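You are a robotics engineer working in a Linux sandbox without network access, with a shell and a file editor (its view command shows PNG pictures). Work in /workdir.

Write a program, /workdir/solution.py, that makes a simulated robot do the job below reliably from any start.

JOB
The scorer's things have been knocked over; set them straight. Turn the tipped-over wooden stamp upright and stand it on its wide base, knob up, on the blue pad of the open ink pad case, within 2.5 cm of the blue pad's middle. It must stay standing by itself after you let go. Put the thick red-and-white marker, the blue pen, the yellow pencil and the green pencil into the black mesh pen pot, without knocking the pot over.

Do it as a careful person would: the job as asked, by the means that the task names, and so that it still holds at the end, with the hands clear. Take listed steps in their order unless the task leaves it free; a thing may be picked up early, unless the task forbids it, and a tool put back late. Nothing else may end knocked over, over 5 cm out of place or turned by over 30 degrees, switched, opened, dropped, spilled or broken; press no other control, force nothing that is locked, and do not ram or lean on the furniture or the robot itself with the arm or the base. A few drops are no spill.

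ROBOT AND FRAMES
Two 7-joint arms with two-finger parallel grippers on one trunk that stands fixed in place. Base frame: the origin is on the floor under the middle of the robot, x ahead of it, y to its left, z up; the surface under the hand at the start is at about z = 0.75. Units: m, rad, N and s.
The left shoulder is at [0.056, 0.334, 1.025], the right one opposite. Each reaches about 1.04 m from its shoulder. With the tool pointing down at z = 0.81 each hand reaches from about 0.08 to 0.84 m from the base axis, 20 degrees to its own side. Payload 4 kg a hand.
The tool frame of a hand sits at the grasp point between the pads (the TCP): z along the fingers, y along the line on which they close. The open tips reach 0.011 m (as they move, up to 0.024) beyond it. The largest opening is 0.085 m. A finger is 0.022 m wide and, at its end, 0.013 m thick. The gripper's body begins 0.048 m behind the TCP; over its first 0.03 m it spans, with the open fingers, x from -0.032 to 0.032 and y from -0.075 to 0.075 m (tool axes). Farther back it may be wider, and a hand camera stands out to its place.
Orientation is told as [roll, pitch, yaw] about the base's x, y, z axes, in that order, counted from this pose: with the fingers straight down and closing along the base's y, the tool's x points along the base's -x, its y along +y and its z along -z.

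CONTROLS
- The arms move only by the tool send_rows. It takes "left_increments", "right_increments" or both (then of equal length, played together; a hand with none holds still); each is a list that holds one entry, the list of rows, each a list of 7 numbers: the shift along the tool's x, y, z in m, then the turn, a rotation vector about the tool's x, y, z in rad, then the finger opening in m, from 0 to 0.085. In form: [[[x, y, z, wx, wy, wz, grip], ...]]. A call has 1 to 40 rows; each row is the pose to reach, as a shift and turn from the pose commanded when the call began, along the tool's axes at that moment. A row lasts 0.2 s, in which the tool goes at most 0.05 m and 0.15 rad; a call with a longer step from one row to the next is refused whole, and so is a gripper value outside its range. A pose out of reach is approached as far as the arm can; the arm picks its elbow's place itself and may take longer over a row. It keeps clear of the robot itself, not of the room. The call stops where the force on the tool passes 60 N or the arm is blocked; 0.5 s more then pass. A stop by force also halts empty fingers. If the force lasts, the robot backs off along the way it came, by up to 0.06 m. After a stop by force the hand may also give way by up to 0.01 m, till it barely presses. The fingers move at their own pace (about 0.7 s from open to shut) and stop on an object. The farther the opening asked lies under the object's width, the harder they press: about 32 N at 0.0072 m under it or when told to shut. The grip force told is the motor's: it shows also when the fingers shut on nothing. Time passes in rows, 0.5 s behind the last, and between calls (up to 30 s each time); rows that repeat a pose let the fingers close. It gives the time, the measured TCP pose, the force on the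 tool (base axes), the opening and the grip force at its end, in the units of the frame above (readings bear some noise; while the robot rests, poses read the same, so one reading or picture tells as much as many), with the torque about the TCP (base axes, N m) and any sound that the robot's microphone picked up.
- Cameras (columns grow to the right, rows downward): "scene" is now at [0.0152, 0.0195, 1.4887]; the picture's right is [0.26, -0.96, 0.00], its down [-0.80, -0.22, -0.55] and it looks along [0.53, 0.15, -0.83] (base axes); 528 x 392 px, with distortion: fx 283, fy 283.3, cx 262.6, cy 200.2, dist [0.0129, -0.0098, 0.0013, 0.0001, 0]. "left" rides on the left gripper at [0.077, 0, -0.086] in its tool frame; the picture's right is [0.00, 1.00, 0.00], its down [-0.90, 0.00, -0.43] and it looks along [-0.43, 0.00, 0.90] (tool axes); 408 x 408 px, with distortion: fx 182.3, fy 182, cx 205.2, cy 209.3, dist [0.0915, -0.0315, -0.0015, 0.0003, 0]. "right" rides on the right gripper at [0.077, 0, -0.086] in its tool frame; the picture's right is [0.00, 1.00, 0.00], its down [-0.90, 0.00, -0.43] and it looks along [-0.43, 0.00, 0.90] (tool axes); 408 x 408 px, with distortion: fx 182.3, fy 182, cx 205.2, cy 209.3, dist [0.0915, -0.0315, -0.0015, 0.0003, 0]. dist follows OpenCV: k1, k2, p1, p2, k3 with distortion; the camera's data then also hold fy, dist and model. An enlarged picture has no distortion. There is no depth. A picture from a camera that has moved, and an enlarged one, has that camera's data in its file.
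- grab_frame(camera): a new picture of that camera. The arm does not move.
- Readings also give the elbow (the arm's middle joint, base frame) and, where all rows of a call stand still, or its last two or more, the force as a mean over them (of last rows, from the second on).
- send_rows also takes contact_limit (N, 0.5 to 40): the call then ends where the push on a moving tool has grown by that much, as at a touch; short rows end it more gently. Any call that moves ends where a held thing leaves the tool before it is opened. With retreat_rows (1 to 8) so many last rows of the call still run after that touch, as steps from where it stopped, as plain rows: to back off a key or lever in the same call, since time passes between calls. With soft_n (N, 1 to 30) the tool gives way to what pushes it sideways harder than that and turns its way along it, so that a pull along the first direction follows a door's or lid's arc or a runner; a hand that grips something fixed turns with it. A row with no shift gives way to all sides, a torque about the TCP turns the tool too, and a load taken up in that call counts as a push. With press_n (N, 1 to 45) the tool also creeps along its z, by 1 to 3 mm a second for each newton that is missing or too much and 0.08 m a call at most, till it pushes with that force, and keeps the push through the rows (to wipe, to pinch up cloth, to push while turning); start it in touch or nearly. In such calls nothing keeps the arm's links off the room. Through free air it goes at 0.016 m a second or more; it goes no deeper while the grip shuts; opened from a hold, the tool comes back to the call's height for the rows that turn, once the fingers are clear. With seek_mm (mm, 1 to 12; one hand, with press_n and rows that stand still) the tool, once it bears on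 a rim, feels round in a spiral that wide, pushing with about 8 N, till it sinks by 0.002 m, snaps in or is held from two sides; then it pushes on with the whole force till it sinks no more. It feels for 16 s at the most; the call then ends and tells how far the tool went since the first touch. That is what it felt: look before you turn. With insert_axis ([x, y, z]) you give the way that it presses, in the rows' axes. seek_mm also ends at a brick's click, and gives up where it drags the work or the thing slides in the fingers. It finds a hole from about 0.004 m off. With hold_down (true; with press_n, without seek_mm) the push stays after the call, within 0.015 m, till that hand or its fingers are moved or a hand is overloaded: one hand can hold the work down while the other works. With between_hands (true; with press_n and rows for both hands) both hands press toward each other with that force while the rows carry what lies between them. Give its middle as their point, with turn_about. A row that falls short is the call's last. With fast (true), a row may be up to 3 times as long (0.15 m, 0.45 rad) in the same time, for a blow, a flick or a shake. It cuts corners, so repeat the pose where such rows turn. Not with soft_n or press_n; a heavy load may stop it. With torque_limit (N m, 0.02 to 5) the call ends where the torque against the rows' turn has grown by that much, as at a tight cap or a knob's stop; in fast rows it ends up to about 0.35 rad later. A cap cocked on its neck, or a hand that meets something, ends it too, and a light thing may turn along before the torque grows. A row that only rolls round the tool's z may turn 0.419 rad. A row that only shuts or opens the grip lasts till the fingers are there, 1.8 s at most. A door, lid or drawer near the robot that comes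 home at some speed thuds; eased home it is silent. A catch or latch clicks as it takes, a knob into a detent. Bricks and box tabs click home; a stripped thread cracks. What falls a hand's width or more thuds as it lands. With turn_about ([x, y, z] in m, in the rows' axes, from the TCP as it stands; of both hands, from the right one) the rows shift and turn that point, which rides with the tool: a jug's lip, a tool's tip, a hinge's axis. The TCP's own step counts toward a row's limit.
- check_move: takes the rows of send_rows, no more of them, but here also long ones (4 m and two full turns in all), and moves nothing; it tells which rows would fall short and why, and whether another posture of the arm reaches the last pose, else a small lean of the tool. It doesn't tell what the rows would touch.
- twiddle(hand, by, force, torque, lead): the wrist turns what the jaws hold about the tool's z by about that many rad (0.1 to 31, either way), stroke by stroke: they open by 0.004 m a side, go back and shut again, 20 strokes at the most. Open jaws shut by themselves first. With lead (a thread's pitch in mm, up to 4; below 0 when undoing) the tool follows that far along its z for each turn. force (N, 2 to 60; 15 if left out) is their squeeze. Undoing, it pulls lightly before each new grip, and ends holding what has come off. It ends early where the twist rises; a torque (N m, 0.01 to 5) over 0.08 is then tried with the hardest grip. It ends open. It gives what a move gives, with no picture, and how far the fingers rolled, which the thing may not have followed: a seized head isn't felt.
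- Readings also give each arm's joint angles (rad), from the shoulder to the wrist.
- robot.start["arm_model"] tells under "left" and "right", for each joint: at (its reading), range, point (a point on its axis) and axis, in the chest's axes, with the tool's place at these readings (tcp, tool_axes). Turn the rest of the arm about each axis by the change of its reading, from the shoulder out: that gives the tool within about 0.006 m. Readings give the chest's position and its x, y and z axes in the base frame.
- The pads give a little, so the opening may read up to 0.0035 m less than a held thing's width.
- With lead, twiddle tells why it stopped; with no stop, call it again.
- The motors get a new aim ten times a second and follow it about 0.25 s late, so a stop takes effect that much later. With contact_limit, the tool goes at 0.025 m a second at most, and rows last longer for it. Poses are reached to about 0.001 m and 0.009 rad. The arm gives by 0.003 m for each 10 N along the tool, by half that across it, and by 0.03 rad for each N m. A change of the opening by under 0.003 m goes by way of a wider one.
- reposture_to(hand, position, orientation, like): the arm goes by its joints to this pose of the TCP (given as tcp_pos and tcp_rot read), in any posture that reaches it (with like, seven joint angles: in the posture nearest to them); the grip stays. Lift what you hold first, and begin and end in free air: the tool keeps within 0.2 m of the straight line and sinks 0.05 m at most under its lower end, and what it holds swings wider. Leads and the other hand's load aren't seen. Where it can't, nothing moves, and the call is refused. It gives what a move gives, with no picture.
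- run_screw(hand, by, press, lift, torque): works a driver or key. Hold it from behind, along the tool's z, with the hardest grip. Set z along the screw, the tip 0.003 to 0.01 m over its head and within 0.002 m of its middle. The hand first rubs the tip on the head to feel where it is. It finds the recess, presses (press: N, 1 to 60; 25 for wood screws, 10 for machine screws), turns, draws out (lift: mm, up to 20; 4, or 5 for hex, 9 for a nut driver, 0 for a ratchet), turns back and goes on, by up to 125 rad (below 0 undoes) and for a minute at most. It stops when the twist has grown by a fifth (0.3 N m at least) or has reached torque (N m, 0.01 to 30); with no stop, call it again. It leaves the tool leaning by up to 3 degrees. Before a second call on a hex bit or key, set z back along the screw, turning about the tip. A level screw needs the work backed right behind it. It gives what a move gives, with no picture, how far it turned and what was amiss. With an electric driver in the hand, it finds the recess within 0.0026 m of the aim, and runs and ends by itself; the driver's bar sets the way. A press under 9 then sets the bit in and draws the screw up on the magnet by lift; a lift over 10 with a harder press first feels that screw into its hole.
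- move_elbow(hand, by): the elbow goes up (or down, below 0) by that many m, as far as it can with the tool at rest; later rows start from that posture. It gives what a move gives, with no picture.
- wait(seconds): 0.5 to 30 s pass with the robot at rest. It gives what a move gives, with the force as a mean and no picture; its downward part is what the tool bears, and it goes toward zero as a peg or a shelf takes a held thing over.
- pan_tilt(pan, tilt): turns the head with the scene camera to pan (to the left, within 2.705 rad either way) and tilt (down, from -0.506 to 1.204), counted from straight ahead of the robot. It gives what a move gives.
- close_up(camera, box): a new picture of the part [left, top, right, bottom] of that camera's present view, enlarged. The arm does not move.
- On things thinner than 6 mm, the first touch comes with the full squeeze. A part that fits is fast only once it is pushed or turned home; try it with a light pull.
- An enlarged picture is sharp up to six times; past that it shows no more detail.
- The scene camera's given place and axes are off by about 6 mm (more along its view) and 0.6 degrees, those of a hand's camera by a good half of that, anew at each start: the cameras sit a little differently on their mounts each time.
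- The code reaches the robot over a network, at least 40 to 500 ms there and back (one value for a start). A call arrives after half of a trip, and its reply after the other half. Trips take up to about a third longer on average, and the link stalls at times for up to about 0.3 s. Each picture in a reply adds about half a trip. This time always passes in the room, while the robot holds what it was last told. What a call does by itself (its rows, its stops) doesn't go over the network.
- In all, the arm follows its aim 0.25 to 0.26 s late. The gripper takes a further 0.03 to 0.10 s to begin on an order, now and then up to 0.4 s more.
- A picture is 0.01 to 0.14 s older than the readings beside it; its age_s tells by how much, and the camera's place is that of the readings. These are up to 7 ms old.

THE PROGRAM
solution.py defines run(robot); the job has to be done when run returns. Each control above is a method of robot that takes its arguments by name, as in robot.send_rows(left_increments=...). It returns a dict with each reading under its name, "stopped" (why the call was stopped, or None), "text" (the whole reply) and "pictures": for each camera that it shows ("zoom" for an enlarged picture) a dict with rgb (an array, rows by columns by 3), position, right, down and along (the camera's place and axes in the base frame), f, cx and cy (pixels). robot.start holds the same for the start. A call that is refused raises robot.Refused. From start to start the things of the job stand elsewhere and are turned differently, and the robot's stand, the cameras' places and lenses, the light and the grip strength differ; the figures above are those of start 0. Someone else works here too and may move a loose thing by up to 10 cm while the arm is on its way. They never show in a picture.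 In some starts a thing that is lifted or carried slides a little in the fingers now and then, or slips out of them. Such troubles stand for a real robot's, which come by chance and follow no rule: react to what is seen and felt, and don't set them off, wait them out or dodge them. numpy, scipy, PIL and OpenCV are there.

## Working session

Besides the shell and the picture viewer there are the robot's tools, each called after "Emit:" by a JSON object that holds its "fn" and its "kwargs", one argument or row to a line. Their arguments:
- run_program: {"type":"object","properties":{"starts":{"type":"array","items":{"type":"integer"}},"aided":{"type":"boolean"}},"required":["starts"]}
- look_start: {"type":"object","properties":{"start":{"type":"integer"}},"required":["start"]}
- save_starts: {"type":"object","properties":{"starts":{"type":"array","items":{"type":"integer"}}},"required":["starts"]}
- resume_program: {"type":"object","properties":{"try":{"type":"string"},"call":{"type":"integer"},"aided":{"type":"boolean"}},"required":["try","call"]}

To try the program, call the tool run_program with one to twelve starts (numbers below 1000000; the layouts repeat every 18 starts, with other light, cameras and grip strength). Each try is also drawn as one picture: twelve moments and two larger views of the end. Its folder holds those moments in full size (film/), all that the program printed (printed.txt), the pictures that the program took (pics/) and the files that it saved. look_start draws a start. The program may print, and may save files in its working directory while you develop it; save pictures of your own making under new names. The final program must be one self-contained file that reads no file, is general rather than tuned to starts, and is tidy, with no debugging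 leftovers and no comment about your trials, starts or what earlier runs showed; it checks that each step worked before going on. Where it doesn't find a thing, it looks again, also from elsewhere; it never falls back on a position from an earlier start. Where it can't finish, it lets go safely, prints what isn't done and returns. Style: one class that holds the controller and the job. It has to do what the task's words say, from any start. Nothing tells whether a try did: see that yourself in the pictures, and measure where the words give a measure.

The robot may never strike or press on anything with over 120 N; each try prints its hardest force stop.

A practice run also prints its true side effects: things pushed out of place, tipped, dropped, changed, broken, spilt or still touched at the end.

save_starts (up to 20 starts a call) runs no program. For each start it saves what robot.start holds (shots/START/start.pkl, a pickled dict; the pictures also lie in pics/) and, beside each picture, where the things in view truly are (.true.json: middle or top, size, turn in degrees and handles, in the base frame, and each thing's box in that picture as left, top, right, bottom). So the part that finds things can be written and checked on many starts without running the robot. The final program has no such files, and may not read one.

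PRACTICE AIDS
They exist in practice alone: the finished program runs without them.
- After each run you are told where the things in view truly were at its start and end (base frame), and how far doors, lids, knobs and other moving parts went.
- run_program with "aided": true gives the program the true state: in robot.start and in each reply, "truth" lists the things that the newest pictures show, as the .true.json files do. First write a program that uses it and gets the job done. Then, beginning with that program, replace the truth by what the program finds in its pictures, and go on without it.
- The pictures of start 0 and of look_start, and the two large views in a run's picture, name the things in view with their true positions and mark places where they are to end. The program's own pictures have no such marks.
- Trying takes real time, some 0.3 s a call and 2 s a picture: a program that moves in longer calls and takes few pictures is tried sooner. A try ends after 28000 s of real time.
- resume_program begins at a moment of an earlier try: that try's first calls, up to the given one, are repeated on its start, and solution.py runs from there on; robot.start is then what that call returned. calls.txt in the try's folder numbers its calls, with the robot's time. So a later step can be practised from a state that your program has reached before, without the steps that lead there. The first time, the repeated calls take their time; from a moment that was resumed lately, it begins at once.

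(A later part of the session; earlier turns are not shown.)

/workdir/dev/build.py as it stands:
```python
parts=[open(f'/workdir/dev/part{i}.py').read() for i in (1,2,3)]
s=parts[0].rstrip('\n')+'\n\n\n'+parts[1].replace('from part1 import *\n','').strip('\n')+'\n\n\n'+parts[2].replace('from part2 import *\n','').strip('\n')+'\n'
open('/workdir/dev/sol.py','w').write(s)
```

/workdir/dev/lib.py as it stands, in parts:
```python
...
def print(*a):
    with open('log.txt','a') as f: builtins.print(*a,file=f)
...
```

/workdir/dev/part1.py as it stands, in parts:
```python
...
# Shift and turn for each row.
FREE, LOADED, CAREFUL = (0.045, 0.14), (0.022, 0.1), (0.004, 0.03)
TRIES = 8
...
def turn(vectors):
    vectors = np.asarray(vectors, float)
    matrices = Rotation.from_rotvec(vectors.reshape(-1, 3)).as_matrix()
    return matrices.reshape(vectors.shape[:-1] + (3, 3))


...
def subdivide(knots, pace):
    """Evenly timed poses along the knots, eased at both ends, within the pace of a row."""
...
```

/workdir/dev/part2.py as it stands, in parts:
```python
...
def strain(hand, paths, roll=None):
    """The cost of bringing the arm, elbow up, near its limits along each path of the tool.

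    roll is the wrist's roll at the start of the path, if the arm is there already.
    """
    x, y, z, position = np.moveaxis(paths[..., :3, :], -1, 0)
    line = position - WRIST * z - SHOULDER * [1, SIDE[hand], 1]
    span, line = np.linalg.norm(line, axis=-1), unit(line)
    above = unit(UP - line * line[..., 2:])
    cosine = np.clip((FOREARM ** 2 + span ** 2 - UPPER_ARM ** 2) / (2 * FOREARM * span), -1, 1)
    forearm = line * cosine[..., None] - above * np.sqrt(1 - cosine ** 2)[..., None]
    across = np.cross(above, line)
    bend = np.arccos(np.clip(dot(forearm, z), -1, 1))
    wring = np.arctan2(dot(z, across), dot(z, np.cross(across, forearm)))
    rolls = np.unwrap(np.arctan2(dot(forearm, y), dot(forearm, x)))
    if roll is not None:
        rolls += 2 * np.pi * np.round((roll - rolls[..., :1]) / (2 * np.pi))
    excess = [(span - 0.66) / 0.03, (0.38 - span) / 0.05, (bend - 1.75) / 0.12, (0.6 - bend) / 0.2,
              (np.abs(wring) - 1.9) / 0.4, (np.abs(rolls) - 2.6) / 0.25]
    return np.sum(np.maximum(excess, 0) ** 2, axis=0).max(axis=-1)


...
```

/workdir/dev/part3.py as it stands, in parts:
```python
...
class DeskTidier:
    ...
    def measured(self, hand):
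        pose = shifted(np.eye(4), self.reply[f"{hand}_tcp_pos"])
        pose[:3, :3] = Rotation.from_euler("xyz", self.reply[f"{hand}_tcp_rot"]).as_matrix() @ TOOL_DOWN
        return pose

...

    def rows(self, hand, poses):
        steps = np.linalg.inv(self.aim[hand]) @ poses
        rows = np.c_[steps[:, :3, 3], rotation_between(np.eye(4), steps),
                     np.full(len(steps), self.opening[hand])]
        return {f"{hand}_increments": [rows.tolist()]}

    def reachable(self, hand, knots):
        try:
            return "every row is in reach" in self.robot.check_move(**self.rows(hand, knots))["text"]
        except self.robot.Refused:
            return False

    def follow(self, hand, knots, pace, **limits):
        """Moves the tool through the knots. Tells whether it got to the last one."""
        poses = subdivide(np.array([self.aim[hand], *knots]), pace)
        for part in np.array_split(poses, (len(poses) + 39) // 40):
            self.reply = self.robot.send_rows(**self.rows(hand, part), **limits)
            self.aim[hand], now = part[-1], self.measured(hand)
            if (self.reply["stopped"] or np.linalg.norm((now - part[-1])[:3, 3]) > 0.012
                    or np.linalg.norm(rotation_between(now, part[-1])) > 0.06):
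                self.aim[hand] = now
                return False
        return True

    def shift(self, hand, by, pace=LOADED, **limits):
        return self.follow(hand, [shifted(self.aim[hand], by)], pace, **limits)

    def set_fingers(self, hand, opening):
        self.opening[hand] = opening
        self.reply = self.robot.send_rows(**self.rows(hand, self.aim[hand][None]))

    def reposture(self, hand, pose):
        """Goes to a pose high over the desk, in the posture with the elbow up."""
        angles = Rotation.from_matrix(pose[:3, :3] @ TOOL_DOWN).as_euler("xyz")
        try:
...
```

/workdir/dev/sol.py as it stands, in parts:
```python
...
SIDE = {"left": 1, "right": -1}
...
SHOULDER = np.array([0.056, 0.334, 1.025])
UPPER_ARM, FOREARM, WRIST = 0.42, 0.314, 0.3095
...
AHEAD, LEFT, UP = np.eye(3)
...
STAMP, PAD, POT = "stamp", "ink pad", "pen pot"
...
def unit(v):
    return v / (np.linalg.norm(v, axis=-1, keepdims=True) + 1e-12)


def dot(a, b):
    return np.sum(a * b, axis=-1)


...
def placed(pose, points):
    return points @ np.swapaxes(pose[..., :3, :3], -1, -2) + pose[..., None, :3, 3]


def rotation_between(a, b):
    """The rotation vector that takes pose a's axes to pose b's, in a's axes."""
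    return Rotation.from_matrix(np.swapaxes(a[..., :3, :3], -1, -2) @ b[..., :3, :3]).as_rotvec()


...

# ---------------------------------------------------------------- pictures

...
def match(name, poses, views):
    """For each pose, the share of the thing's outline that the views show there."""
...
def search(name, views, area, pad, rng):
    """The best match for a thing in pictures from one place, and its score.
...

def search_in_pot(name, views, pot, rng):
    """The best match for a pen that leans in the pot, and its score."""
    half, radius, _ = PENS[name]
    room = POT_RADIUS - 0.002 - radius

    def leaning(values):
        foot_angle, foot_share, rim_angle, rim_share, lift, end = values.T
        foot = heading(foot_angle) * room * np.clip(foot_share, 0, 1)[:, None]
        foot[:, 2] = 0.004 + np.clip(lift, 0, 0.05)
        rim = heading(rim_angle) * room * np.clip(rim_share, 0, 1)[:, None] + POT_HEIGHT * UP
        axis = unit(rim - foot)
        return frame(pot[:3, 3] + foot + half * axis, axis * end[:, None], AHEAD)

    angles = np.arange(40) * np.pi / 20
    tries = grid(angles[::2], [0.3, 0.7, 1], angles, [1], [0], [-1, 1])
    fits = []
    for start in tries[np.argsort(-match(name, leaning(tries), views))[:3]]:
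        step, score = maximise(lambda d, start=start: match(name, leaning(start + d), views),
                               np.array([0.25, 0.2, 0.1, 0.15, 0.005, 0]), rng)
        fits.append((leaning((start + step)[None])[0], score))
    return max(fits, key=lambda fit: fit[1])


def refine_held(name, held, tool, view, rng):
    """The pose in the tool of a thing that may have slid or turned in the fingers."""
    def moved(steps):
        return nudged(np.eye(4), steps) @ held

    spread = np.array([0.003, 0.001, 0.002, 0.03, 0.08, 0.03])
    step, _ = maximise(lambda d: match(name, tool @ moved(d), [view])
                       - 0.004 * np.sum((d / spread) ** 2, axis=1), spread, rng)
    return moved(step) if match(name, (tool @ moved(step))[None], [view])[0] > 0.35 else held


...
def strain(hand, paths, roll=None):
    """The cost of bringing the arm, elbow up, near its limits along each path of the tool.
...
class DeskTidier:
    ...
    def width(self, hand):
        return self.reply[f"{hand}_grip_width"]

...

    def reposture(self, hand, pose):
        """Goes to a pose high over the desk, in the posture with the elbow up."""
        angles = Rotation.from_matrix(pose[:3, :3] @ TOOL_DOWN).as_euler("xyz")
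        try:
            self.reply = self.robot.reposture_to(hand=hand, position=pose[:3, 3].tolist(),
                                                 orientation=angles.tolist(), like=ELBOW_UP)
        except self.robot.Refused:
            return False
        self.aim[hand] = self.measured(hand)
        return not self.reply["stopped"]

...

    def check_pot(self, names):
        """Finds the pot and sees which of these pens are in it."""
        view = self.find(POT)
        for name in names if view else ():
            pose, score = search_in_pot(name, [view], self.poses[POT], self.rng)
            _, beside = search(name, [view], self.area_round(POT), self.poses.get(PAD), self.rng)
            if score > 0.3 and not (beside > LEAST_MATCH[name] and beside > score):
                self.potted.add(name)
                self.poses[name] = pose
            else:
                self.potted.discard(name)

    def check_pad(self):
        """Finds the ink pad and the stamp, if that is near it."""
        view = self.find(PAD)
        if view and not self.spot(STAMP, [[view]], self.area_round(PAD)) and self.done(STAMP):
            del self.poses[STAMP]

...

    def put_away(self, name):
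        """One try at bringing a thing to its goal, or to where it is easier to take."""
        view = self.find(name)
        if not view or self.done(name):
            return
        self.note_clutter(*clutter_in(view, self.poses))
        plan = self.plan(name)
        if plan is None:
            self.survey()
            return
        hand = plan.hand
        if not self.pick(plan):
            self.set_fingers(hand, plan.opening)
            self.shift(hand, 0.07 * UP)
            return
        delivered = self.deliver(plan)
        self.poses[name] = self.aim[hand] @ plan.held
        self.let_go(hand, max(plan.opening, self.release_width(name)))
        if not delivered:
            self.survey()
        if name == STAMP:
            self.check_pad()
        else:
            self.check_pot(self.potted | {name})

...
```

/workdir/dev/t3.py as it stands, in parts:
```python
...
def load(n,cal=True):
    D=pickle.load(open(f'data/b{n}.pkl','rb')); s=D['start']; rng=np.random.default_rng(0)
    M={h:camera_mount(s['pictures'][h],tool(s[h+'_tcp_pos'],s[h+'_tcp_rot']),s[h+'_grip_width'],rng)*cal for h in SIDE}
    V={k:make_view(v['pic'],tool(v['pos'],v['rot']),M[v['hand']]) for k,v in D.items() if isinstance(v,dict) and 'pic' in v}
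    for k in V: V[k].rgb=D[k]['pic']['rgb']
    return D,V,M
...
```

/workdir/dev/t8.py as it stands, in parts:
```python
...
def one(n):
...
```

```bash
cd /workdir && cat > dev/t9.py <<'E'
import sys,pickle,re,collections; sys.path.insert(0,'dev')
from sol import *
c=pickle.load(open('runs/011_start9/checks.pkl','rb'))
def feats(hand, paths, roll=None):
    x, y, z, position = np.moveaxis(paths[..., :3, :], -1, 0)
    line = position - WRIST * z - SHOULDER * [1, SIDE[hand], 1]
    span, line = np.linalg.norm(line, axis=-1), unit(line)
    above = unit(UP - line * line[..., 2:])
    cosine = np.clip((FOREARM ** 2 + span ** 2 - UPPER_ARM ** 2) / (2 * FOREARM * span), -1, 1)
    forearm = line * cosine[..., None] - above * np.sqrt(1 - cosine ** 2)[..., None]
    across = np.cross(above, line)
    bend = np.arccos(np.clip(dot(forearm, z), -1, 1))
    wring = np.arctan2(dot(z, across), dot(z, np.cross(across, forearm)))
    rolls = np.unwrap(np.arctan2(dot(forearm, y), dot(forearm, x)))
    if roll is not None: rolls += 2 * np.pi * np.round((roll - rolls[..., :1]) / (2 * np.pi))
    return span,bend,wring,rolls
rows=[]
for x in c:
    s,b,w,r=feats(x['hand'],x['K'],-SIDE[x['hand']]*x['q'][6])
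    ok='every' in x['txt']
    m=re.search(r'\(row (\d+): (.*?); short by ([\d.]+) m and ([\d.]+)',x['txt'])
    rows.append((ok,s.min(),s.max(),b.min(),b.max(),np.abs(w).max(),np.abs(r).max(),strain(x['hand'],x['K'],-SIDE[x['hand']]*x['q'][6])))
    if not ok:
        i=int(m.group(1))-1 if m else 0
        print(x['hand'][0],x['k'],'c%.1f'%x['cost'],m.groups() if m else x['txt'][:150],'| span %.2f bend %.2f wr %.2f roll %.2f'%(s[i],b[i],w[i],r[i]),'| rollmax %.2f'%np.abs(r).max(), 'st %.1f'%rows[-1][-1])
R=np.array(rows,float)
for j,n in enumerate(['smin','smax','bmin','bmax','wr','roll','strain'],1):
    qs=np.quantile(R[:,j],np.linspace(0,1,11)); print(n,[ '%.2f:%.0f%%'%(qs[i],100*R[(R[:,j]>=qs[i])&(R[:,j]<=qs[i+1]),0].mean()) for i in range(10)],'%.2f'%qs[-1])
E
python3 dev/t9.py | sed 's/ (1 is at the shoulder)//' | cut -c1-220
```

```text
l 0 c7.5 ('35', 'joint 4 at its end', '0.042', '4.73') | span 0.60 bend 0.82 wr 1.47 roll -0.99 | rollmax 1.25 st 3.7
l 2 c2.3 ('35', 'joint 4 at its end', '0.033', '4.59') | span 0.62 bend 0.70 wr 1.27 roll -1.18 | rollmax 2.29 st 0.8
l 2 c1.2 ('35', 'joint 4 at its end', '0.029', '4.852') | span 0.61 bend 0.57 wr 1.18 roll -1.39 | rollmax 2.23 st 0.1
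l 2 c1.8 ('34', 'joint 4 at its end', '0.032', '5.044') | span 0.64 bend 0.76 wr 0.97 roll -1.64 | rollmax 2.24 st 0.0
l 3 c27.3 ('20', 'joint 4 at its end', '0.01', '0.0') | span 0.74 bend 1.80 wr 0.19 roll 0.17 | rollmax 3.13 st 17.2
l 4 c19.5 ('9', 'joint 6 at its end', '0.08', '0.14') | span 0.77 bend 2.34 wr 0.12 roll 2.41 | rollmax 2.86 st 45.4
l 5 c3.2 ('12', 'joint 4 at its end', '0.057', '0.0') | span 0.23 bend 0.77 wr -2.57 roll -3.30 | rollmax 4.91 st 85.3
l 8 c11.1 ('36', 'joint 4 at its end', '0.03', '5.166') | span 0.64 bend 0.71 wr 1.02 roll -1.58 | rollmax 3.14 st 4.7
l 8 c11.5 ('35', 'joint 4 at its end', '0.025', '4.677') | span 0.60 bend 0.42 wr 1.30 roll -1.39 | rollmax 3.14 st 4.7
l 8 c2.4 ('35', 'joint 4 at its end', '0.027', '5.253') | span 0.67 bend 0.75 wr 0.76 roll -1.88 | rollmax 3.14 st 4.7
l 8 c3.2 ('8', 'joint 4 at its end', '0.009', '0.035') | span 0.23 bend 0.13 wr 2.22 roll 2.50 | rollmax 3.15 st 23.2
l 8 c2.9 ('36', 'joint 4 at its end', '0.032', '5.463') | span 0.67 bend 0.95 wr 1.02 roll -1.64 | rollmax 3.14 st 7.0
l 8 c3.2 ('35', 'joint 4 at its end', '0.027', '5.253') | span 0.68 bend 0.77 wr 0.41 roll -2.14 | rollmax 3.14 st 5.1
l 9 c3.3 ('36', "the arm would meet the robot's body", '0.009', '0.052') | span 0.48 bend 0.69 wr 1.54 roll -1.25 | rollmax 2.76 st 0.4
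l 11 c33.2 ('10', 'joint 4 at its end', '0.009', '0.052') | span 0.75 bend 1.82 wr -0.34 roll -1.81 | rollmax 1.89 st 8.9
l 11 c111.3 ('9', 'joint 4 at its end', '0.314', '0.122') | span 0.93 bend 2.26 wr 0.41 roll 1.12 | rollmax 2.00 st 113.6
l 11 c96.9 ('9', 'joint 4 at its end', '0.299', '0.122') | span 0.92 bend 2.24 wr 0.41 roll 1.11 | rollmax 1.74 st 105.9
l 11 c103.0 ('9', 'joint 4 at its end', '0.314', '0.122') | span 0.93 bend 2.26 wr 0.42 roll 1.13 | rollmax 1.89 st 114.4
l 11 c108.5 ('9', 'joint 4 at its end', '0.314', '0.122') | span 0.93 bend 2.26 wr 0.41 roll 1.12 | rollmax 1.71 st 113.6
l 11 c2.8 ('9', 'joint 4 at its end', '0.009', '0.052') | span 0.75 bend 1.87 wr -0.55 roll -1.74 | rollmax 3.22 st 18.2
l 11 c17.2 ('9', 'joint 4 at its end', '0.314', '0.122') | span 0.93 bend 2.26 wr 0.41 roll 1.12 | rollmax 1.86 st 113.6
l 11 c17.2 ('9', 'joint 4 at its end', '0.004', '0.017') | span 0.74 bend 1.86 wr -0.55 roll -1.72 | rollmax 2.96 st 15.3
l 11 c22.3 ('9', 'joint 4 at its end', '0.299', '0.122') | span 0.92 bend 2.24 wr 0.41 roll 1.11 | rollmax 2.06 st 105.9
l 11 c3.3 ('9', 'joint 4 at its end', '0.007', '0.035') | span 0.75 bend 1.87 wr -0.55 roll -1.73 | rollmax 2.05 st 16.7
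l 12 c19.5 ('35', 'joint 4 at its end', '0.025', '5.201') | span 0.64 bend 0.65 wr 1.54 roll -1.03 | rollmax 2.86 st 1.1
l 12 c11.9 ('34', 'joint 4 at its end', '0.022', '4.363') | span 0.58 bend 0.17 wr 2.31 roll -0.20 | rollmax 2.86 st 7.7
l 12 c2.2 ('35', 'joint 4 at its end', '0.028', '5.096') | span 0.63 bend 0.64 wr 1.50 roll -1.14 | rollmax 2.86 st 1.4
l 14 c5.9 ('36', 'joint 7 at its end', '0.002', '0.244') | span 0.55 bend 0.89 wr 1.22 roll -1.13 | rollmax 2.23 st 4.4
l 15 c2.5 ('35', 'joint 7 at its end', '0.002', '0.07') | span 0.53 bend 0.76 wr 1.02 roll -1.39 | rollmax 2.38 st 0.1
l 16 c2.6 ('36', 'joint 7 at its end', '0.037', '0.122') | span 0.53 bend 0.71 wr 1.05 roll -1.50 | rollmax 3.07 st 10.3
l 17 c1.3 ('34', 'joint 4 at its end', '0.027', '5.061') | span 0.63 bend 0.65 wr 1.10 roll -1.45 | rollmax 2.66 st 0.1
l 17 c14.5 ('33', 'joint 4 at its end', '0.026', '3.822') | span 0.63 bend 0.57 wr -0.13 roll -2.52 | rollmax 2.67 st 4.2
l 17 c11.8 ('33', 'joint 4 at its end', '0.022', '4.189') | span 0.54 bend 0.27 wr 1.95 roll -0.53 | rollmax 2.64 st 3.8
l 17 c2.0 ('35', 'joint 4 at its end', '0.026', '5.166') | span 0.64 bend 0.65 wr 1.12 roll -1.50 | rollmax 2.64 st 0.1
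l 17 c2.0 ('34', 'joint 4 at its end', '0.025', '4.992') | span 0.65 bend 0.59 wr 0.61 roll -2.01 | rollmax 2.64 st 0.9
l 17 c1.6 ('33', 'joint 4 at its end', '0.032', '4.835') | span 0.60 bend 0.73 wr 1.33 roll -1.19 | rollmax 2.67 st 1.0
l 18 c17.8 ('35', 'joint 4 at its end', '0.018', '4.259') | span 0.55 bend 0.44 wr 2.67 roll -0.05 | rollmax 2.79 st 8.3
l 18 c2.3 ('32', 'joint 4 at its end', '0.02', '4.643') | span 0.65 bend 0.55 wr -0.00 roll -2.63 | rollmax 3.08 st 7.1
l 19 c10.8 ('35', 'joint 4 at its end', '0.034', '4.294') | span 0.54 bend 0.52 wr 1.55 roll -1.00 | rollmax 1.13 st 4.3
l 19 c13.8 ('34', 'joint 4 at its end', '0.042', '0.105') | span 0.77 bend 1.86 wr 1.09 roll -1.32 | rollmax 1.50 st 30.0
l 20 c4.6 ('35', 'joint 4 at its end', '0.038', '4.677') | span 0.66 bend 0.54 wr 0.51 roll -2.05 | rollmax 2.34 st 1.6
l 20 c2.6 ('36', 'joint 4 at its end', '0.044', '4.922') | span 0.65 bend 0.61 wr 1.48 roll -1.43 | rollmax 2.70 st 0.2
l 20 c2.1 ('35', 'joint 4 at its end', '0.039', '4.974') | span 0.63 bend 0.52 wr 1.32 roll -1.32 | rollmax 2.23 st 3.6
l 21 c2.0 ('35', 'joint 4 at its end', '0.029', '4.957') | span 0.64 bend 0.88 wr 0.73 roll -1.85 | rollmax 2.65 st 0.0
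l 21 c1.3 ('35', 'joint 4 at its end', '0.024', '4.224') | span 0.59 bend 0.61 wr 0.82 roll -1.76 | rollmax 2.71 st 4.0
l 22 c5.7 ('34', 'joint 4 at its end', '0.021', '5.428') | span 0.71 bend 0.84 wr 0.27 roll -2.39 | rollmax 2.78 st 2.3
l 22 c3.0 ('35', 'joint 4 at its end', '0.02', '5.445') | span 0.67 bend 0.72 wr 0.97 roll -1.71 | rollmax 2.58 st 0.1
l 22 c1.0 ('35', 'joint 4 at its end', '0.023', '5.201') | span 0.66 bend 0.58 wr 0.76 roll -1.79 | rollmax 2.55 st 0.3
l 22 c1.5 ('35', 'joint 4 at its end', '0.022', '5.131') | span 0.66 bend 0.62 wr 0.69 roll -1.87 | rollmax 2.55 st 0.4
l 23 c2.4 ('36', 'joint 4 at its end', '0.033', '4.922') | span 0.66 bend 0.76 wr 1.01 roll -1.60 | rollmax 2.09 st 1.1
l 23 c20.7 ('34', 'joint 4 at its end', '0.024', '3.944') | span 0.63 bend 0.45 wr 0.07 roll -2.35 | rollmax 2.79 st 2.2
l 23 c1.6 ('36', 'joint 4 at its end', '0.03', '5.079') | span 0.66 bend 0.68 wr 0.88 roll -1.82 | rollmax 2.62 st 3.6
l 23 c2.0 ('35', 'joint 4 at its end', '0.026', '4.747') | span 0.64 bend 0.54 wr 0.74 roll -1.94 | rollmax 2.64 st 3.2
l 23 c2.2 ('36', 'joint 4 at its end', '0.035', '5.603') | span 0.70 bend 1.05 wr 1.05 roll -1.67 | rollmax 2.28 st 3.9
l 24 c1.8 ('32', 'joint 4 at its end', '0.023', '3.962') | span 0.58 bend 0.39 wr 0.55 roll -1.97 | rollmax 2.85 st 3.0
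r 15 c3.5 ('9', 'joint 6 at its end', '0.046', '0.07') | span 0.74 bend 2.40 wr 0.45 roll 1.87 | rollmax 2.54 st 43.4
r 15 c25.8 ('9', 'joint 6 at its end', '0.082', '0.105') | span 0.76 bend 2.46 wr 0.56 roll 1.80 | rollmax 2.54 st 53.1
r 15 c3.5 ('9', 'joint 6 at its end', '0.046', '0.07') | span 0.74 bend 2.40 wr 0.45 roll 1.87 | rollmax 2.54 st 43.4
r 15 c3.7 ('9', 'joint 6 at its end', '0.046', '0.07') | span 0.74 bend 2.40 wr 0.45 roll 1.87 | rollmax 2.54 st 43.4
r 16 c30.3 ('7', 'joint 6 at its end', '0.099', '0.14') | span 0.79 bend 2.34 wr 0.10 roll 1.84 | rollmax 5.94 st 178.8
r 20 c68.9 ('9', 'joint 6 at its end', '0.026', '0.052') | span 0.74 bend 2.33 wr 0.21 roll 2.22 | rollmax 2.68 st 35.6
r 20 c69.7 ('9', 'joint 6 at its end', '0.026', '0.052') | span 0.74 bend 2.33 wr 0.21 roll 2.22 | rollmax 2.68 st 35.6
r 20 c34.1 ('9', 'joint 6 at its end', '0.102', '0.14') | span 0.78 bend 2.40 wr 0.22 roll 2.21 | rollmax 2.68 st 52.4
r 20 c25.8 ('8', 'joint 6 at its end', '0.018', '0.035') | span 0.73 bend 2.22 wr 0.16 roll 1.97 | rollmax 2.68 st 54.9
r 20 c35.2 ('9', 'joint 6 at its end', '0.102', '0.14') | span 0.78 bend 2.40 wr 0.22 roll 2.21 | rollmax 2.68 st 52.4
r 21 c36.1 ('10', 'joint 6 at its end', '0.058', '0.297') | span 0.77 bend 2.35 wr 0.22 roll 2.55 | rollmax 2.71 st 37.6
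r 21 c36.9 ('10', 'joint 6 at its end', '0.058', '0.297') | span 0.77 bend 2.35 wr 0.22 roll 2.55 | rollmax 2.71 st 37.6
r 21 c4.0 ('10', 'joint 6 at its end', '0.058', '0.297') | span 0.77 bend 2.35 wr 0.22 roll 2.55 | rollmax 2.71 st 37.6
r 21 c8.2 ('10', 'joint 6 at its end', '0.062', '0.297') | span 0.77 bend 2.35 wr 0.21 roll 2.56 | rollmax 2.71 st 39.4
r 21 c6.3 ('10', 'joint 6 at its end', '0.062', '0.297') | span 0.77 bend 2.35 wr 0.21 roll 2.56 | rollmax 2.71 st 39.4
r 21 c4.0 ('10', 'joint 6 at its end', '0.058', '0.297') | span 0.77 bend 2.35 wr 0.22 roll 2.55 | rollmax 2.71 st 37.6
r 23 c10.6 ('34', 'joint 6 at its end', '0.01', '0.087') | span 0.75 bend 2.18 wr -1.07 roll 1.03 | rollmax 2.77 st 29.0
smin ['0.22:88%', '0.36:90%', '0.37:88%', '0.40:92%', '0.43:87%', '0.45:87%', '0.47:82%', '0.49:80%', '0.51:82%', '0.53:82%'] 0.56
smax ['0.50:92%', '0.57:96%', '0.60:94%', '0.62:98%', '0.64:98%', '0.65:86%', '0.66:90%', '0.67:88%', '0.68:78%', '0.71:34%'] 0.95
bmin ['0.02:78%', '0.19:79%', '0.27:96%', '0.34:86%', '0.41:88%', '0.50:88%', '0.58:92%', '0.66:92%', '0.79:82%', '0.95:74%'] 1.22
bmax ['0.96:78%', '1.13:90%', '1.19:85%', '1.22:100%', '1.34:96%', '1.48:90%', '1.57:92%', '1.62:94%', '1.70:94%', '1.80:36%'] 2.53
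wr ['0.41:90%', '0.98:88%', '1.11:78%', '1.24:84%', '1.33:86%', '1.45:88%', '1.64:82%', '1.76:84%', '1.98:92%', '2.23:84%'] 3.14
roll ['0.55:96%', '1.28:92%', '1.87:88%', '2.20:88%', '2.34:98%', '2.53:75%', '2.65:67%', '2.72:96%', '2.77:84%', '2.94:74%'] 5.94
strain ['0.00:100%', '0.00:92%', '0.13:90%', '0.39:96%', '0.74:90%', '1.35:96%', '2.07:94%', '3.10:80%', '4.59:86%', '7.73:32%'] 178.81
```

```bash
cd /workdir && cat >> dev/t9.py <<'E'
print('-----')
def start_pose(x):
    return None
n=0
for x in c:
    m=re.search(r'\(row (\d+): (.*?); short by ([\d.]+) m and ([\d.]+)',x['txt'])
    if m and float(m.group(4))>3 and n<6:
        n+=1
        K=x['K']; rv=rotation_between(K[0],K); i=int(m.group(1))-1
        print(i,np.round(np.linalg.norm(rv,axis=1)[i-4:i+3],2)); print(np.round(rv[i-2:i+2],2).tolist(), np.round(K[i-2:i+2,:3,3],2).tolist())
E
python3 dev/t9.py | sed -n '/-----/,$p'
```

```text
-----
34 [2.23 2.48 2.72 2.95 3.1  2.88 2.88]
[[1.0, 0.62, 2.45], [1.22, 0.56, 2.63], [-1.42, -0.45, -2.72], [-1.45, -0.27, -2.48]] [[0.56, -0.21, 0.98], [0.54, -0.26, 0.98], [0.52, -0.31, 0.98], [0.5, -0.35, 0.98]]
34 [2.23 2.47 2.7  2.93 3.14 2.94 2.94]
[[0.62, 0.72, 2.53], [1.0, 0.63, 2.68], [-1.39, -0.43, -2.78], [-1.55, -0.11, -2.49]] [[0.6, -0.2, 0.98], [0.59, -0.24, 0.99], [0.58, -0.28, 0.99], [0.57, -0.32, 0.99]]
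34 [2.49 2.69 2.89 3.09 3.   2.82 2.82]
[[1.05, 0.52, 2.64], [1.2, 0.51, 2.8], [-1.25, -0.44, -2.69], [-1.27, -0.35, -2.49]] [[0.59, -0.21, 0.99], [0.59, -0.25, 0.99], [0.59, -0.28, 0.99], [0.58, -0.31, 0.99]]
33 [2.45 2.66 2.87 3.08 3.   2.8  2.61]
[[1.03, 0.37, 2.65], [1.17, 0.34, 2.82], [-1.22, -0.27, -2.73], [-1.22, -0.18, -2.51]] [[0.59, -0.2, 1.0], [0.58, -0.24, 1.0], [0.58, -0.28, 1.0], [0.58, -0.31, 1.0]]
35 [2.24 2.49 2.74 2.98 3.07 3.07]
[[0.92, 0.47, 2.54], [1.12, 0.41, 2.73], [-1.28, -0.3, -2.78], [-1.28, -0.3, -2.78]] [[0.67, -0.21, 0.99], [0.65, -0.23, 0.99], [0.63, -0.26, 0.99], [0.61, -0.27, 0.88]]
34 [2.34 2.6  2.87 3.12 2.92 2.68 2.68]
[[0.91, 0.68, 2.63], [1.16, 0.64, 2.83], [-1.25, -0.47, -2.59], [-1.3, -0.29, -2.32]] [[0.65, -0.21, 0.98], [0.64, -0.23, 0.99], [0.63, -0.26, 0.99], [0.6, -0.28, 0.99]]
```

```bash
cd /workdir && python3 - <<'E'
import re
p=open('dev/part2.py').read()
p=p.replace("""    excess = [(span - 0.66) / 0.03, (0.38 - span) / 0.05, (bend - 1.75) / 0.12, (0.6 - bend) / 0.2,
              (np.abs(wring) - 1.9) / 0.4, (np.abs(rolls) - 2.6) / 0.25]""","""    excess = [(span - 0.67) / 0.022, (0.34 - span) / 0.04, (bend - 1.8) / 0.1, (0.45 - bend) / 0.25,
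              (np.abs(wring) - 2.0) / 0.6, (np.abs(rolls) - 2.65) / 0.2]""")
open('dev/part2.py','w').write(p)
p=open('dev/part3.py').read()
old=p[p.index("    def rows(self, hand, poses):"):p.index("    def shift(self, hand")]
new='''    def rows(self, hand, poses):
        """The poses as rows, with rotation vectors that run on smoothly past half a turn."""
        steps = np.linalg.inv(self.aim[hand]) @ poses
        turns = rotation_between(np.eye(4), steps)
        for last, this in zip(turns, turns[1:]):
            this[:] = min(this, this - 2 * np.pi * unit(this), key=lambda v: np.linalg.norm(v - last))
        return np.c_[steps[:, :3, 3], turns, np.full(len(steps), self.opening[hand])]

    def send(self, hand, rows, **limits):
        self.reply = self.robot.send_rows(**{f"{hand}_increments": [rows.tolist()]}, **limits)

    def reachable(self, hand, knots):
        try:
            reply = self.robot.check_move(**{f"{hand}_increments": [self.rows(hand, knots).tolist()]})
        except self.robot.Refused:
            return False
        return "every row is in reach" in reply["text"]

    def follow(self, hand, knots, pace, **limits):
        """Moves the tool through the knots. Tells whether it got to the last one."""
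        poses = subdivide(np.array([self.aim[hand], *knots]), pace)
        while len(poses):
            rows = self.rows(hand, poses[:40])
            rows = rows[np.maximum.accumulate(np.linalg.norm(rows[:, 3:6], axis=1)) < 2]
            self.send(hand, rows, **limits)
            aim, now, poses = poses[len(rows) - 1], self.measured(hand), poses[len(rows):]
            if (self.reply["stopped"] or np.linalg.norm((now - aim)[:3, 3]) > 0.012
                    or np.linalg.norm(rotation_between(now, aim)) > 0.06):
                self.aim[hand] = now
                return False
            self.aim[hand] = aim
        return True

'''
p=p.replace(old,new)
p=p.replace("self.reply = self.robot.send_rows(**self.rows(hand, self.aim[hand][None]))","self.send(hand, self.rows(hand, self.aim[hand][None]))")
open('dev/part3.py','w').write(p)
p=open('dev/part1.py').read()
p=p.replace("FREE, LOADED, CAREFUL = (0.045, 0.14)","FREE, LOADED, CAREFUL = (0.045, 0.12)")
open('dev/part1.py','w').write(p)
E
python3 dev/build.py; OMP_NUM_THREADS=1 timeout 560 python3 dev/t8.py; cat dev/t4.py | head -30
```

```text
0: | sta l 6.7 RELOC 1@-81->1@-175 4s | mar l 1.4  36@9->55@-79 1s | blu l 1.0  36@80->47@-67 3s | yel r 4.3  20@15->62@123 3s | gre r 1.0  36@-65->45@72 2s 
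2: | sta l 1.6  24@119->60@-49 0s | mar l 1.3  36@130->51@-67 1s | blu l 4.5  20@10->79@-91 1s | yel r 1.2  36@34->46@126 1s | gre r 1.2  30@84->50@-51 3s 
109: | sta l 6.5 RELOC 1@-70->1@-159 4s | mar l 1.1  36@-113->48@0 3s | blu l 1.1  36@-46->57@-95 2s | yel l 1.0  42@-13->51@-100 2s | gre r 0.8  36@89->46@-51 2s 
111: | sta l 6.5 RELOC 11@112->11@46 2s | mar l 1.0  36@-45->54@-88 1s | blu l 7.1  20@-58->59@29 3s | yel r 0.9  36@-57->45@92 3s | gre r 0.7  36@107->39@-40 2s 
113: | sta l 6.4 RELOC 1@-70->1@-140 3s | mar l 1.3  36@-60->45@-74 1s | blu l 1.8  20@7->70@-98 1s | yel r 0.9  36@99->46@-46 3s | gre r 2.6  20@-14->61@96 3s 
114: | sta l 0.7  29@110->60@-96 0s | mar l 1.2  36@79->52@-108 2s | blu r 1.3  36@36->55@-78 3s | yel r 0.7  36@-69->42@114 3s | gre l 1.1  36@-95->44@10 3s 
115: | sta l 1.1  18@99->60@38 0s | mar l 1.3  36@-56->59@-90 1s | blu l 1.3  36@58->64@-107 3s | yel r 2.6  20@-100->61@78 2s | gre r 1.0  36@-127->49@64 1s 
117: | sta r 0.4  37@110->52@-71 0s | mar l 1.6  36@-38->59@-90 1s | blu l 4.1  20@-5->73@-103 3s | yel r 1.0  36@-88->45@92 3s | gre r 1.2  30@119->54@-56 3s 
118: | sta r 0.6  37@110->52@-106 0s | mar l 1.4  36@-80->58@-129 3s | blu l 1.5  36@-47->46@-117 1s | yel r 1.6  30@85->60@-87 2s | gre r 13.7  20@176->70@70 5s 
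119: | sta l 0.3  15@-90->15@-99 2s | mar l 6.2  36@175->52@-79 2s | blu l 1.0  36@-32->65@-72 1s | yel r 1.8  20@-99->60@71 1s | gre r 0.7  36@-58->45@82 2s 
121: | sta r 2.1  37@110->52@96 0s | mar l 1.3  36@106->59@-81 3s | blu l 1.1  36@67->48@-76 2s | yel l 1.0  36@-89->52@-27 2s | gre r 1.0  36@94->43@-87 2s 
123: | sta l 24.0 RELOC 6@143->6@62 4s | mar l 1.1  36@-66->60@-91 1s | blu l 4.2  20@27->65@-95 2s | yel r 3.4  20@5->61@99 3s | gre r 0.8  36@-93->43@58 2s 
124: | sta l 6.2 RELOC 1@-70->1@-77 3s | mar l 1.1  36@-36->51@-84 1s | blu l 1.0  36@87->56@-61 2s | yel r 1.2  30@109->49@-73 3s | gre r 0.8  36@130->44@-27 2s 
125: | sta l 24.2 RELOC 11@145->11@-91 2s | mar r 1.3  36@109->50@-47 2s | blu l 3.5  30@44->58@-88 2s | yel r 0.7  36@-106->49@77 2s | gre r 1.2  36@118->45@-72 2s 
import sys,time; sys.path.insert(0,'dev')
from t3 import *
from part2 import *
import part1
def truths(T):
    o={}
    for t in T:
        n=t['name']
        if n=='rubber stamp': o[STAMP]=t
        elif n=='ink pad' and 'top' in t: o[PAD]=t
        elif n=='pen pot': o[POT]=t
        elif n=='marker pen': o['marker']=t
        elif n=='pen': o['blue pen']=t
        elif n=='pencil': o.setdefault('pencils',[]).append(t)
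    return o
def err(name,P,T):
    c=placed(P,np.array([[0,0,{STAMP:0.039,POT:0.049}.get(name,0)]]))[0]
    t=T[name] if name in T else min(T['pencils'],key=lambda t:np.linalg.norm(t['centre']-c))
    e=(c-t.get('centre',t.get('top')))*1000
    ax=P[:3,0] if name in (PAD,POT) or (name==STAMP and t['tilt']<30) else P[:3,2]
    y=np.degrees(np.arctan2(ax[1],ax[0]))-t['yaw']+(90 if name==STAMP and t['tilt']>30 else 0)
    m=180 if name==PAD or (name==STAMP and t['tilt']<30) else 360
    tl=np.degrees(np.arccos(P[2,2]))-(t['tilt'] if name==STAMP else 90 if name in PENS else 0)
    return e,0 if name==POT else (y+m/2)%m-m/2,tl,t
def one(a):
    n,k,names,cal=a
    D,V,M=load(n,cal); T=truths(D['truth']); views=[v for kk,v in V.items() if kk.startswith(k)]; rng=np.random.default_rng(0); pad=None
    def S(name,vs): return max((search(name,vs[i:i+2],area,None if name==PAD else pad,rng) for i in (0,2)),key=lambda f:f[1])
    fe=front_edge(views); area=(fe,fe+0.42,-0.7,0.9); R={}
    pad=S(PAD,views)[0]
```

View /workdir/dev/m.png

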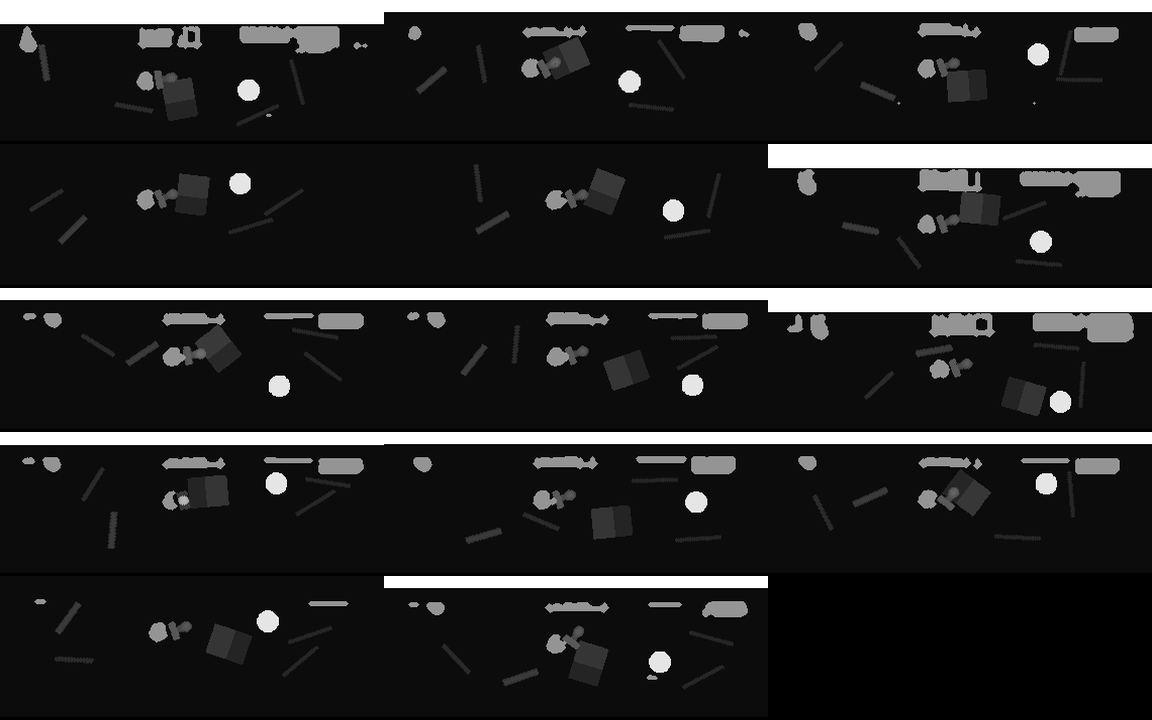

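```bash
cd /workdir && cat > dev/wrap.py <<'E'
import sys,pickle,time,traceback; sys.path.insert(0,'/workdir/dev')
import sol
from sol import *
np.set_printoptions(precision=3,suppress=True,linewidth=200)
class Tap:
    def __init__(s,r): s.r=r; s.start=r.start; s.Refused=r.Refused; s.n=0; s.truth={}; s.clock=0; s.log=open('log.txt','w',buffering=1); s.depth=0; s.pics=0; s.minelbow=9; s.note(r.start)
    def say(s,*a): print('%3d %5.1f'%(s.n,s.clock),' '*s.depth,*a,file=s.log)
    def note(s,x):
        s.clock=x.get('clock',s.clock)
        T=x.get('truth') or []
        pc=[t for t in T if t['name']=='pencil']
        if pc: s.truth['pencils']=pc
        for t in T:
            n={'rubber stamp':STAMP,'pen pot':POT,'marker pen':'marker','pen':'blue pen'}.get(t['name'])
            if t['name']=='ink pad' and 'top' in t: n=PAD
            if n: s.truth[n]=t
    def __getattr__(s,k):
        f=getattr(s.r,k)
        def g(**kw):
            try: x=f(**kw)
            except s.r.Refused as e:
                s.say('REFUSED',k,str(e)[:200]); raise
            s.n+=1; s.note(x)
            if x.get('pictures'): s.pics+=1; s.last=x
            if k=='check_move' and 'every row' not in x['text']: s.say('check',x['text'][:200])
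            if x.get('stopped'): s.say('STOP',str(x['stopped'])[:110])
            if 'heard' in x['text']: s.say('HEARD',x['text'][x['text'].index('heard'):][:40].split('\n')[0])
            for h in SIDE:
                e=x.get(h+'_elbow')
                if e is not None and e[2]<min(s.minelbow-0.03,1.0): s.minelbow=e[2]; s.say('ELBOW',h,np.array(e))
            return x
        return g
def ang(T): return f"{np.degrees(np.arccos(np.clip(-T[2,2],-1,1))):.0f}@{np.degrees(np.arctan2(T[1,2],T[0,2])):.0f}"
def terr(R,name,P):
    T=R.truth; c=placed(P,np.array([[0,0,{STAMP:0.039,POT:0.049}.get(name,0)]]))[0]
    t=T.get(name) or (min(T['pencils'],key=lambda t:np.linalg.norm(t['centre']-c)) if 'pencil' in name and 'pencils' in T else None)
    s=f"{c} tilt {np.degrees(np.arccos(np.clip(P[2,2],-1,1))):.0f}"
    if not t: return s
    e=(c-t.get('centre',t.get('top')))*1000
    return s+f" err {np.round(e).astype(int)} ttilt {t.get('tilt')}"
class Dev(DeskTidier):
    def __init__(s,robot):
        s.V=[]; super().__init__(robot); robot.say('mount',{h:np.round(m*1000,1) for h,m in s.mount.items()})
    def look(s,hand,part=None):
        v=super().look(hand,part); R=s.robot; pic=list(R.last['pictures'].values())[0]
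        pickle.dump(dict(pic=pic,tool=s.aim[hand],meas=s.measured(hand),mount=s.mount[hand],hand=hand,truth=dict(R.truth),poses=dict(s.poses),potted=set(s.potted),front=s.front,width=s.width(hand),plan=getattr(s,'last_plan',None)),open(f'v{R.n:03d}.pkl','wb'))
        R.say('look',hand,part); return v
    def spot(s,name,groups,area):
        t0=time.process_time(); r=super().spot(name,groups,area)
        s.robot.say('spot',name,r,('%.2f '%max(match(name,s.poses[name][None],g)[0] for g in groups)+terr(s.robot,name,s.poses[name])) if name in s.poses else '','%.0fs'%(time.process_time()-t0)); return r
    def plan(s,name):
        p=super().plan(name); s.last_plan=p
        s.robot.say('PLAN',name,None if p is None else f"{p.hand} {p.cost:.1f} {'' if p.direct else 'RELOC'} {ang(p.grasp)}->{ang(p.release)} open {p.opening:.3f} at {p.grasp[:3,3]} to {p.release[:3,3]}"); return p
    def set_fingers(s,hand,o):
        super().set_fingers(hand,o); s.robot.say('fingers',round(o,3),'->',s.width(hand),'tcp',s.measured(hand)[:3,3])
    def follow(s,hand,knots,pace,**l):
        r=super().follow(hand,knots,pace,**l)
        if not r: s.robot.say('follow short by',np.round((s.aim[hand]-knots[-1])[:3,3]*1000),'%.2f rad'%np.linalg.norm(rotation_between(s.aim[hand],knots[-1])),'w',s.width(hand),'F',s.reply[hand+'_force'])
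        return r
def traced(name):
    f=getattr(DeskTidier,name)
    def g(s,*a,**k):
        R=s.robot; R.say(name,*[x for x in a if isinstance(x,(str,set))]); R.depth+=1
        r=f(s,*a,**k); R.depth-=1
        if isinstance(r,(bool,np.bool_)): R.say(name,'=',r)
        if name=='check_pot': R.say('potted',s.potted)
        return r
    setattr(Dev,name,g)
for n in ('survey','put_away','pick','deliver','line_up','check_pot','check_pad','reposture'):
    if hasattr(DeskTidier,n): traced(n)
def run(robot,job=None):
    R=Tap(robot)
    def spy(fn,fmt):
        f=getattr(sol,fn)
        def g(*a,**k):
            r=f(*a,**k); m=fmt(a,r)
            if m: R.say(fn,m)
            return r
        setattr(sol,fn,g)
    spy('search_in_pot',lambda a,r:f"{a[0]} {r[1]:.2f} "+terr(R,a[0],r[0]))
    spy('refine_held',lambda a,r:f"d {np.round((r-a[1])[:3,3]*1000,1)} {np.round(np.degrees(rotation_between(a[1],r)))} {match(a[0],(a[2]@r)[None],[a[3]])[0]:.2f} "+terr(R,a[0],a[2]@r))
    spy('refine',lambda a,r:(f"{a[0]} {r[1]:.2f} d {np.round((r[0]-a[1])[:3,3]*1000)} "+terr(R,a[0],r[0])) if sys._getframe(2).f_code.co_name=='pick' else None)
    try:
        d=Dev(R); (job or Dev.work)(d)
    except Exception:
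        R.say(traceback.format_exc()); raise
    R.say('END')
E
cat > solution.py <<'E'
import sys; sys.path.insert(0,'/workdir/dev')
from wrap import run
E
```

```text
(no output)
```

Emit:
{"fn": "run_program", "kwargs": {
  "starts": [9],
  "aided": true
}}

```text
start 9: the program ran to its end; ended at 1438 s after 529 calls; force stops 0; side effects: pen pot pencil5 on the floor; picture: runs/012_start9/film.png
truly, at the start (base frame, m): rubber stamp middle [0.6, 0.11, 0.766], turned 20.0 degrees; ink pad top [0.519, -0.048, 0.764], turned -161.0 degrees; marker pen middle [0.572, 0.521, 0.759], turned 142.0 degrees; pen pot middle [0.472, -0.344, 0.799], turned 86.0 degrees; pen middle [0.634, 0.356, 0.755], turned 175.0 degrees; pencil middle [0.661, -0.348, 0.754], turned 92.0 degrees; pencil middle [0.581, -0.363, 0.754], turned 119.0 degrees; ink pad middle [0.531, -0.082, 0.758], turned -161.0 degrees; dial middle [0.585, 0.201, 0.798], turned to 0.0 degrees (shut 0.0, open 355.0); kitchen timer middle [0.585, 0.201, 0.767], turned -91.0 degrees
truly, at the end (base frame, m): rubber stamp middle [0.519, -0.047, 0.803], turned 19.0 degrees; ink pad top [0.519, -0.048, 0.764], turned -161.0 degrees; marker pen middle [0.479, -0.335, 0.82], turned 49.0 degrees; pen pot middle [0.472, -0.35, 0.799], turned 87.0 degrees; pen middle [0.462, -0.351, 0.814], turned 131.0 degrees; pencil middle [0.466, -0.367, 0.826], turned -138.0 degrees; pencil middle [0.249, -0.537, 0.004], turned -95.0 degrees
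truly, parts that move: dial turns from 0 (shut) to 355 (open) degrees: 0 at the start, 0 to 0 on the way, 0 at the end; read key slides from 0 (shut) to 2 (open) mm: -0 at the start, -0 to -0 on the way, -0 at the end; hint key slides from 0 (shut) to 2 (open) mm: -0 at the start, -0 to -0 on the way, -0 at the end; new key slides from 0 (shut) to 2 (open) mm: -0 at the start, -0 to -0 on the way, -0 at the end; save key slides from 0 (shut) to 2 (open) mm: -0 at the start, -0 to -0 on the way, -0 at the end; level dial turns from 0 (shut) to 70 (open) degrees: 0 at the start, 0 to 0 on the way, 0 at the end
Not done: stamp, green pencil
```

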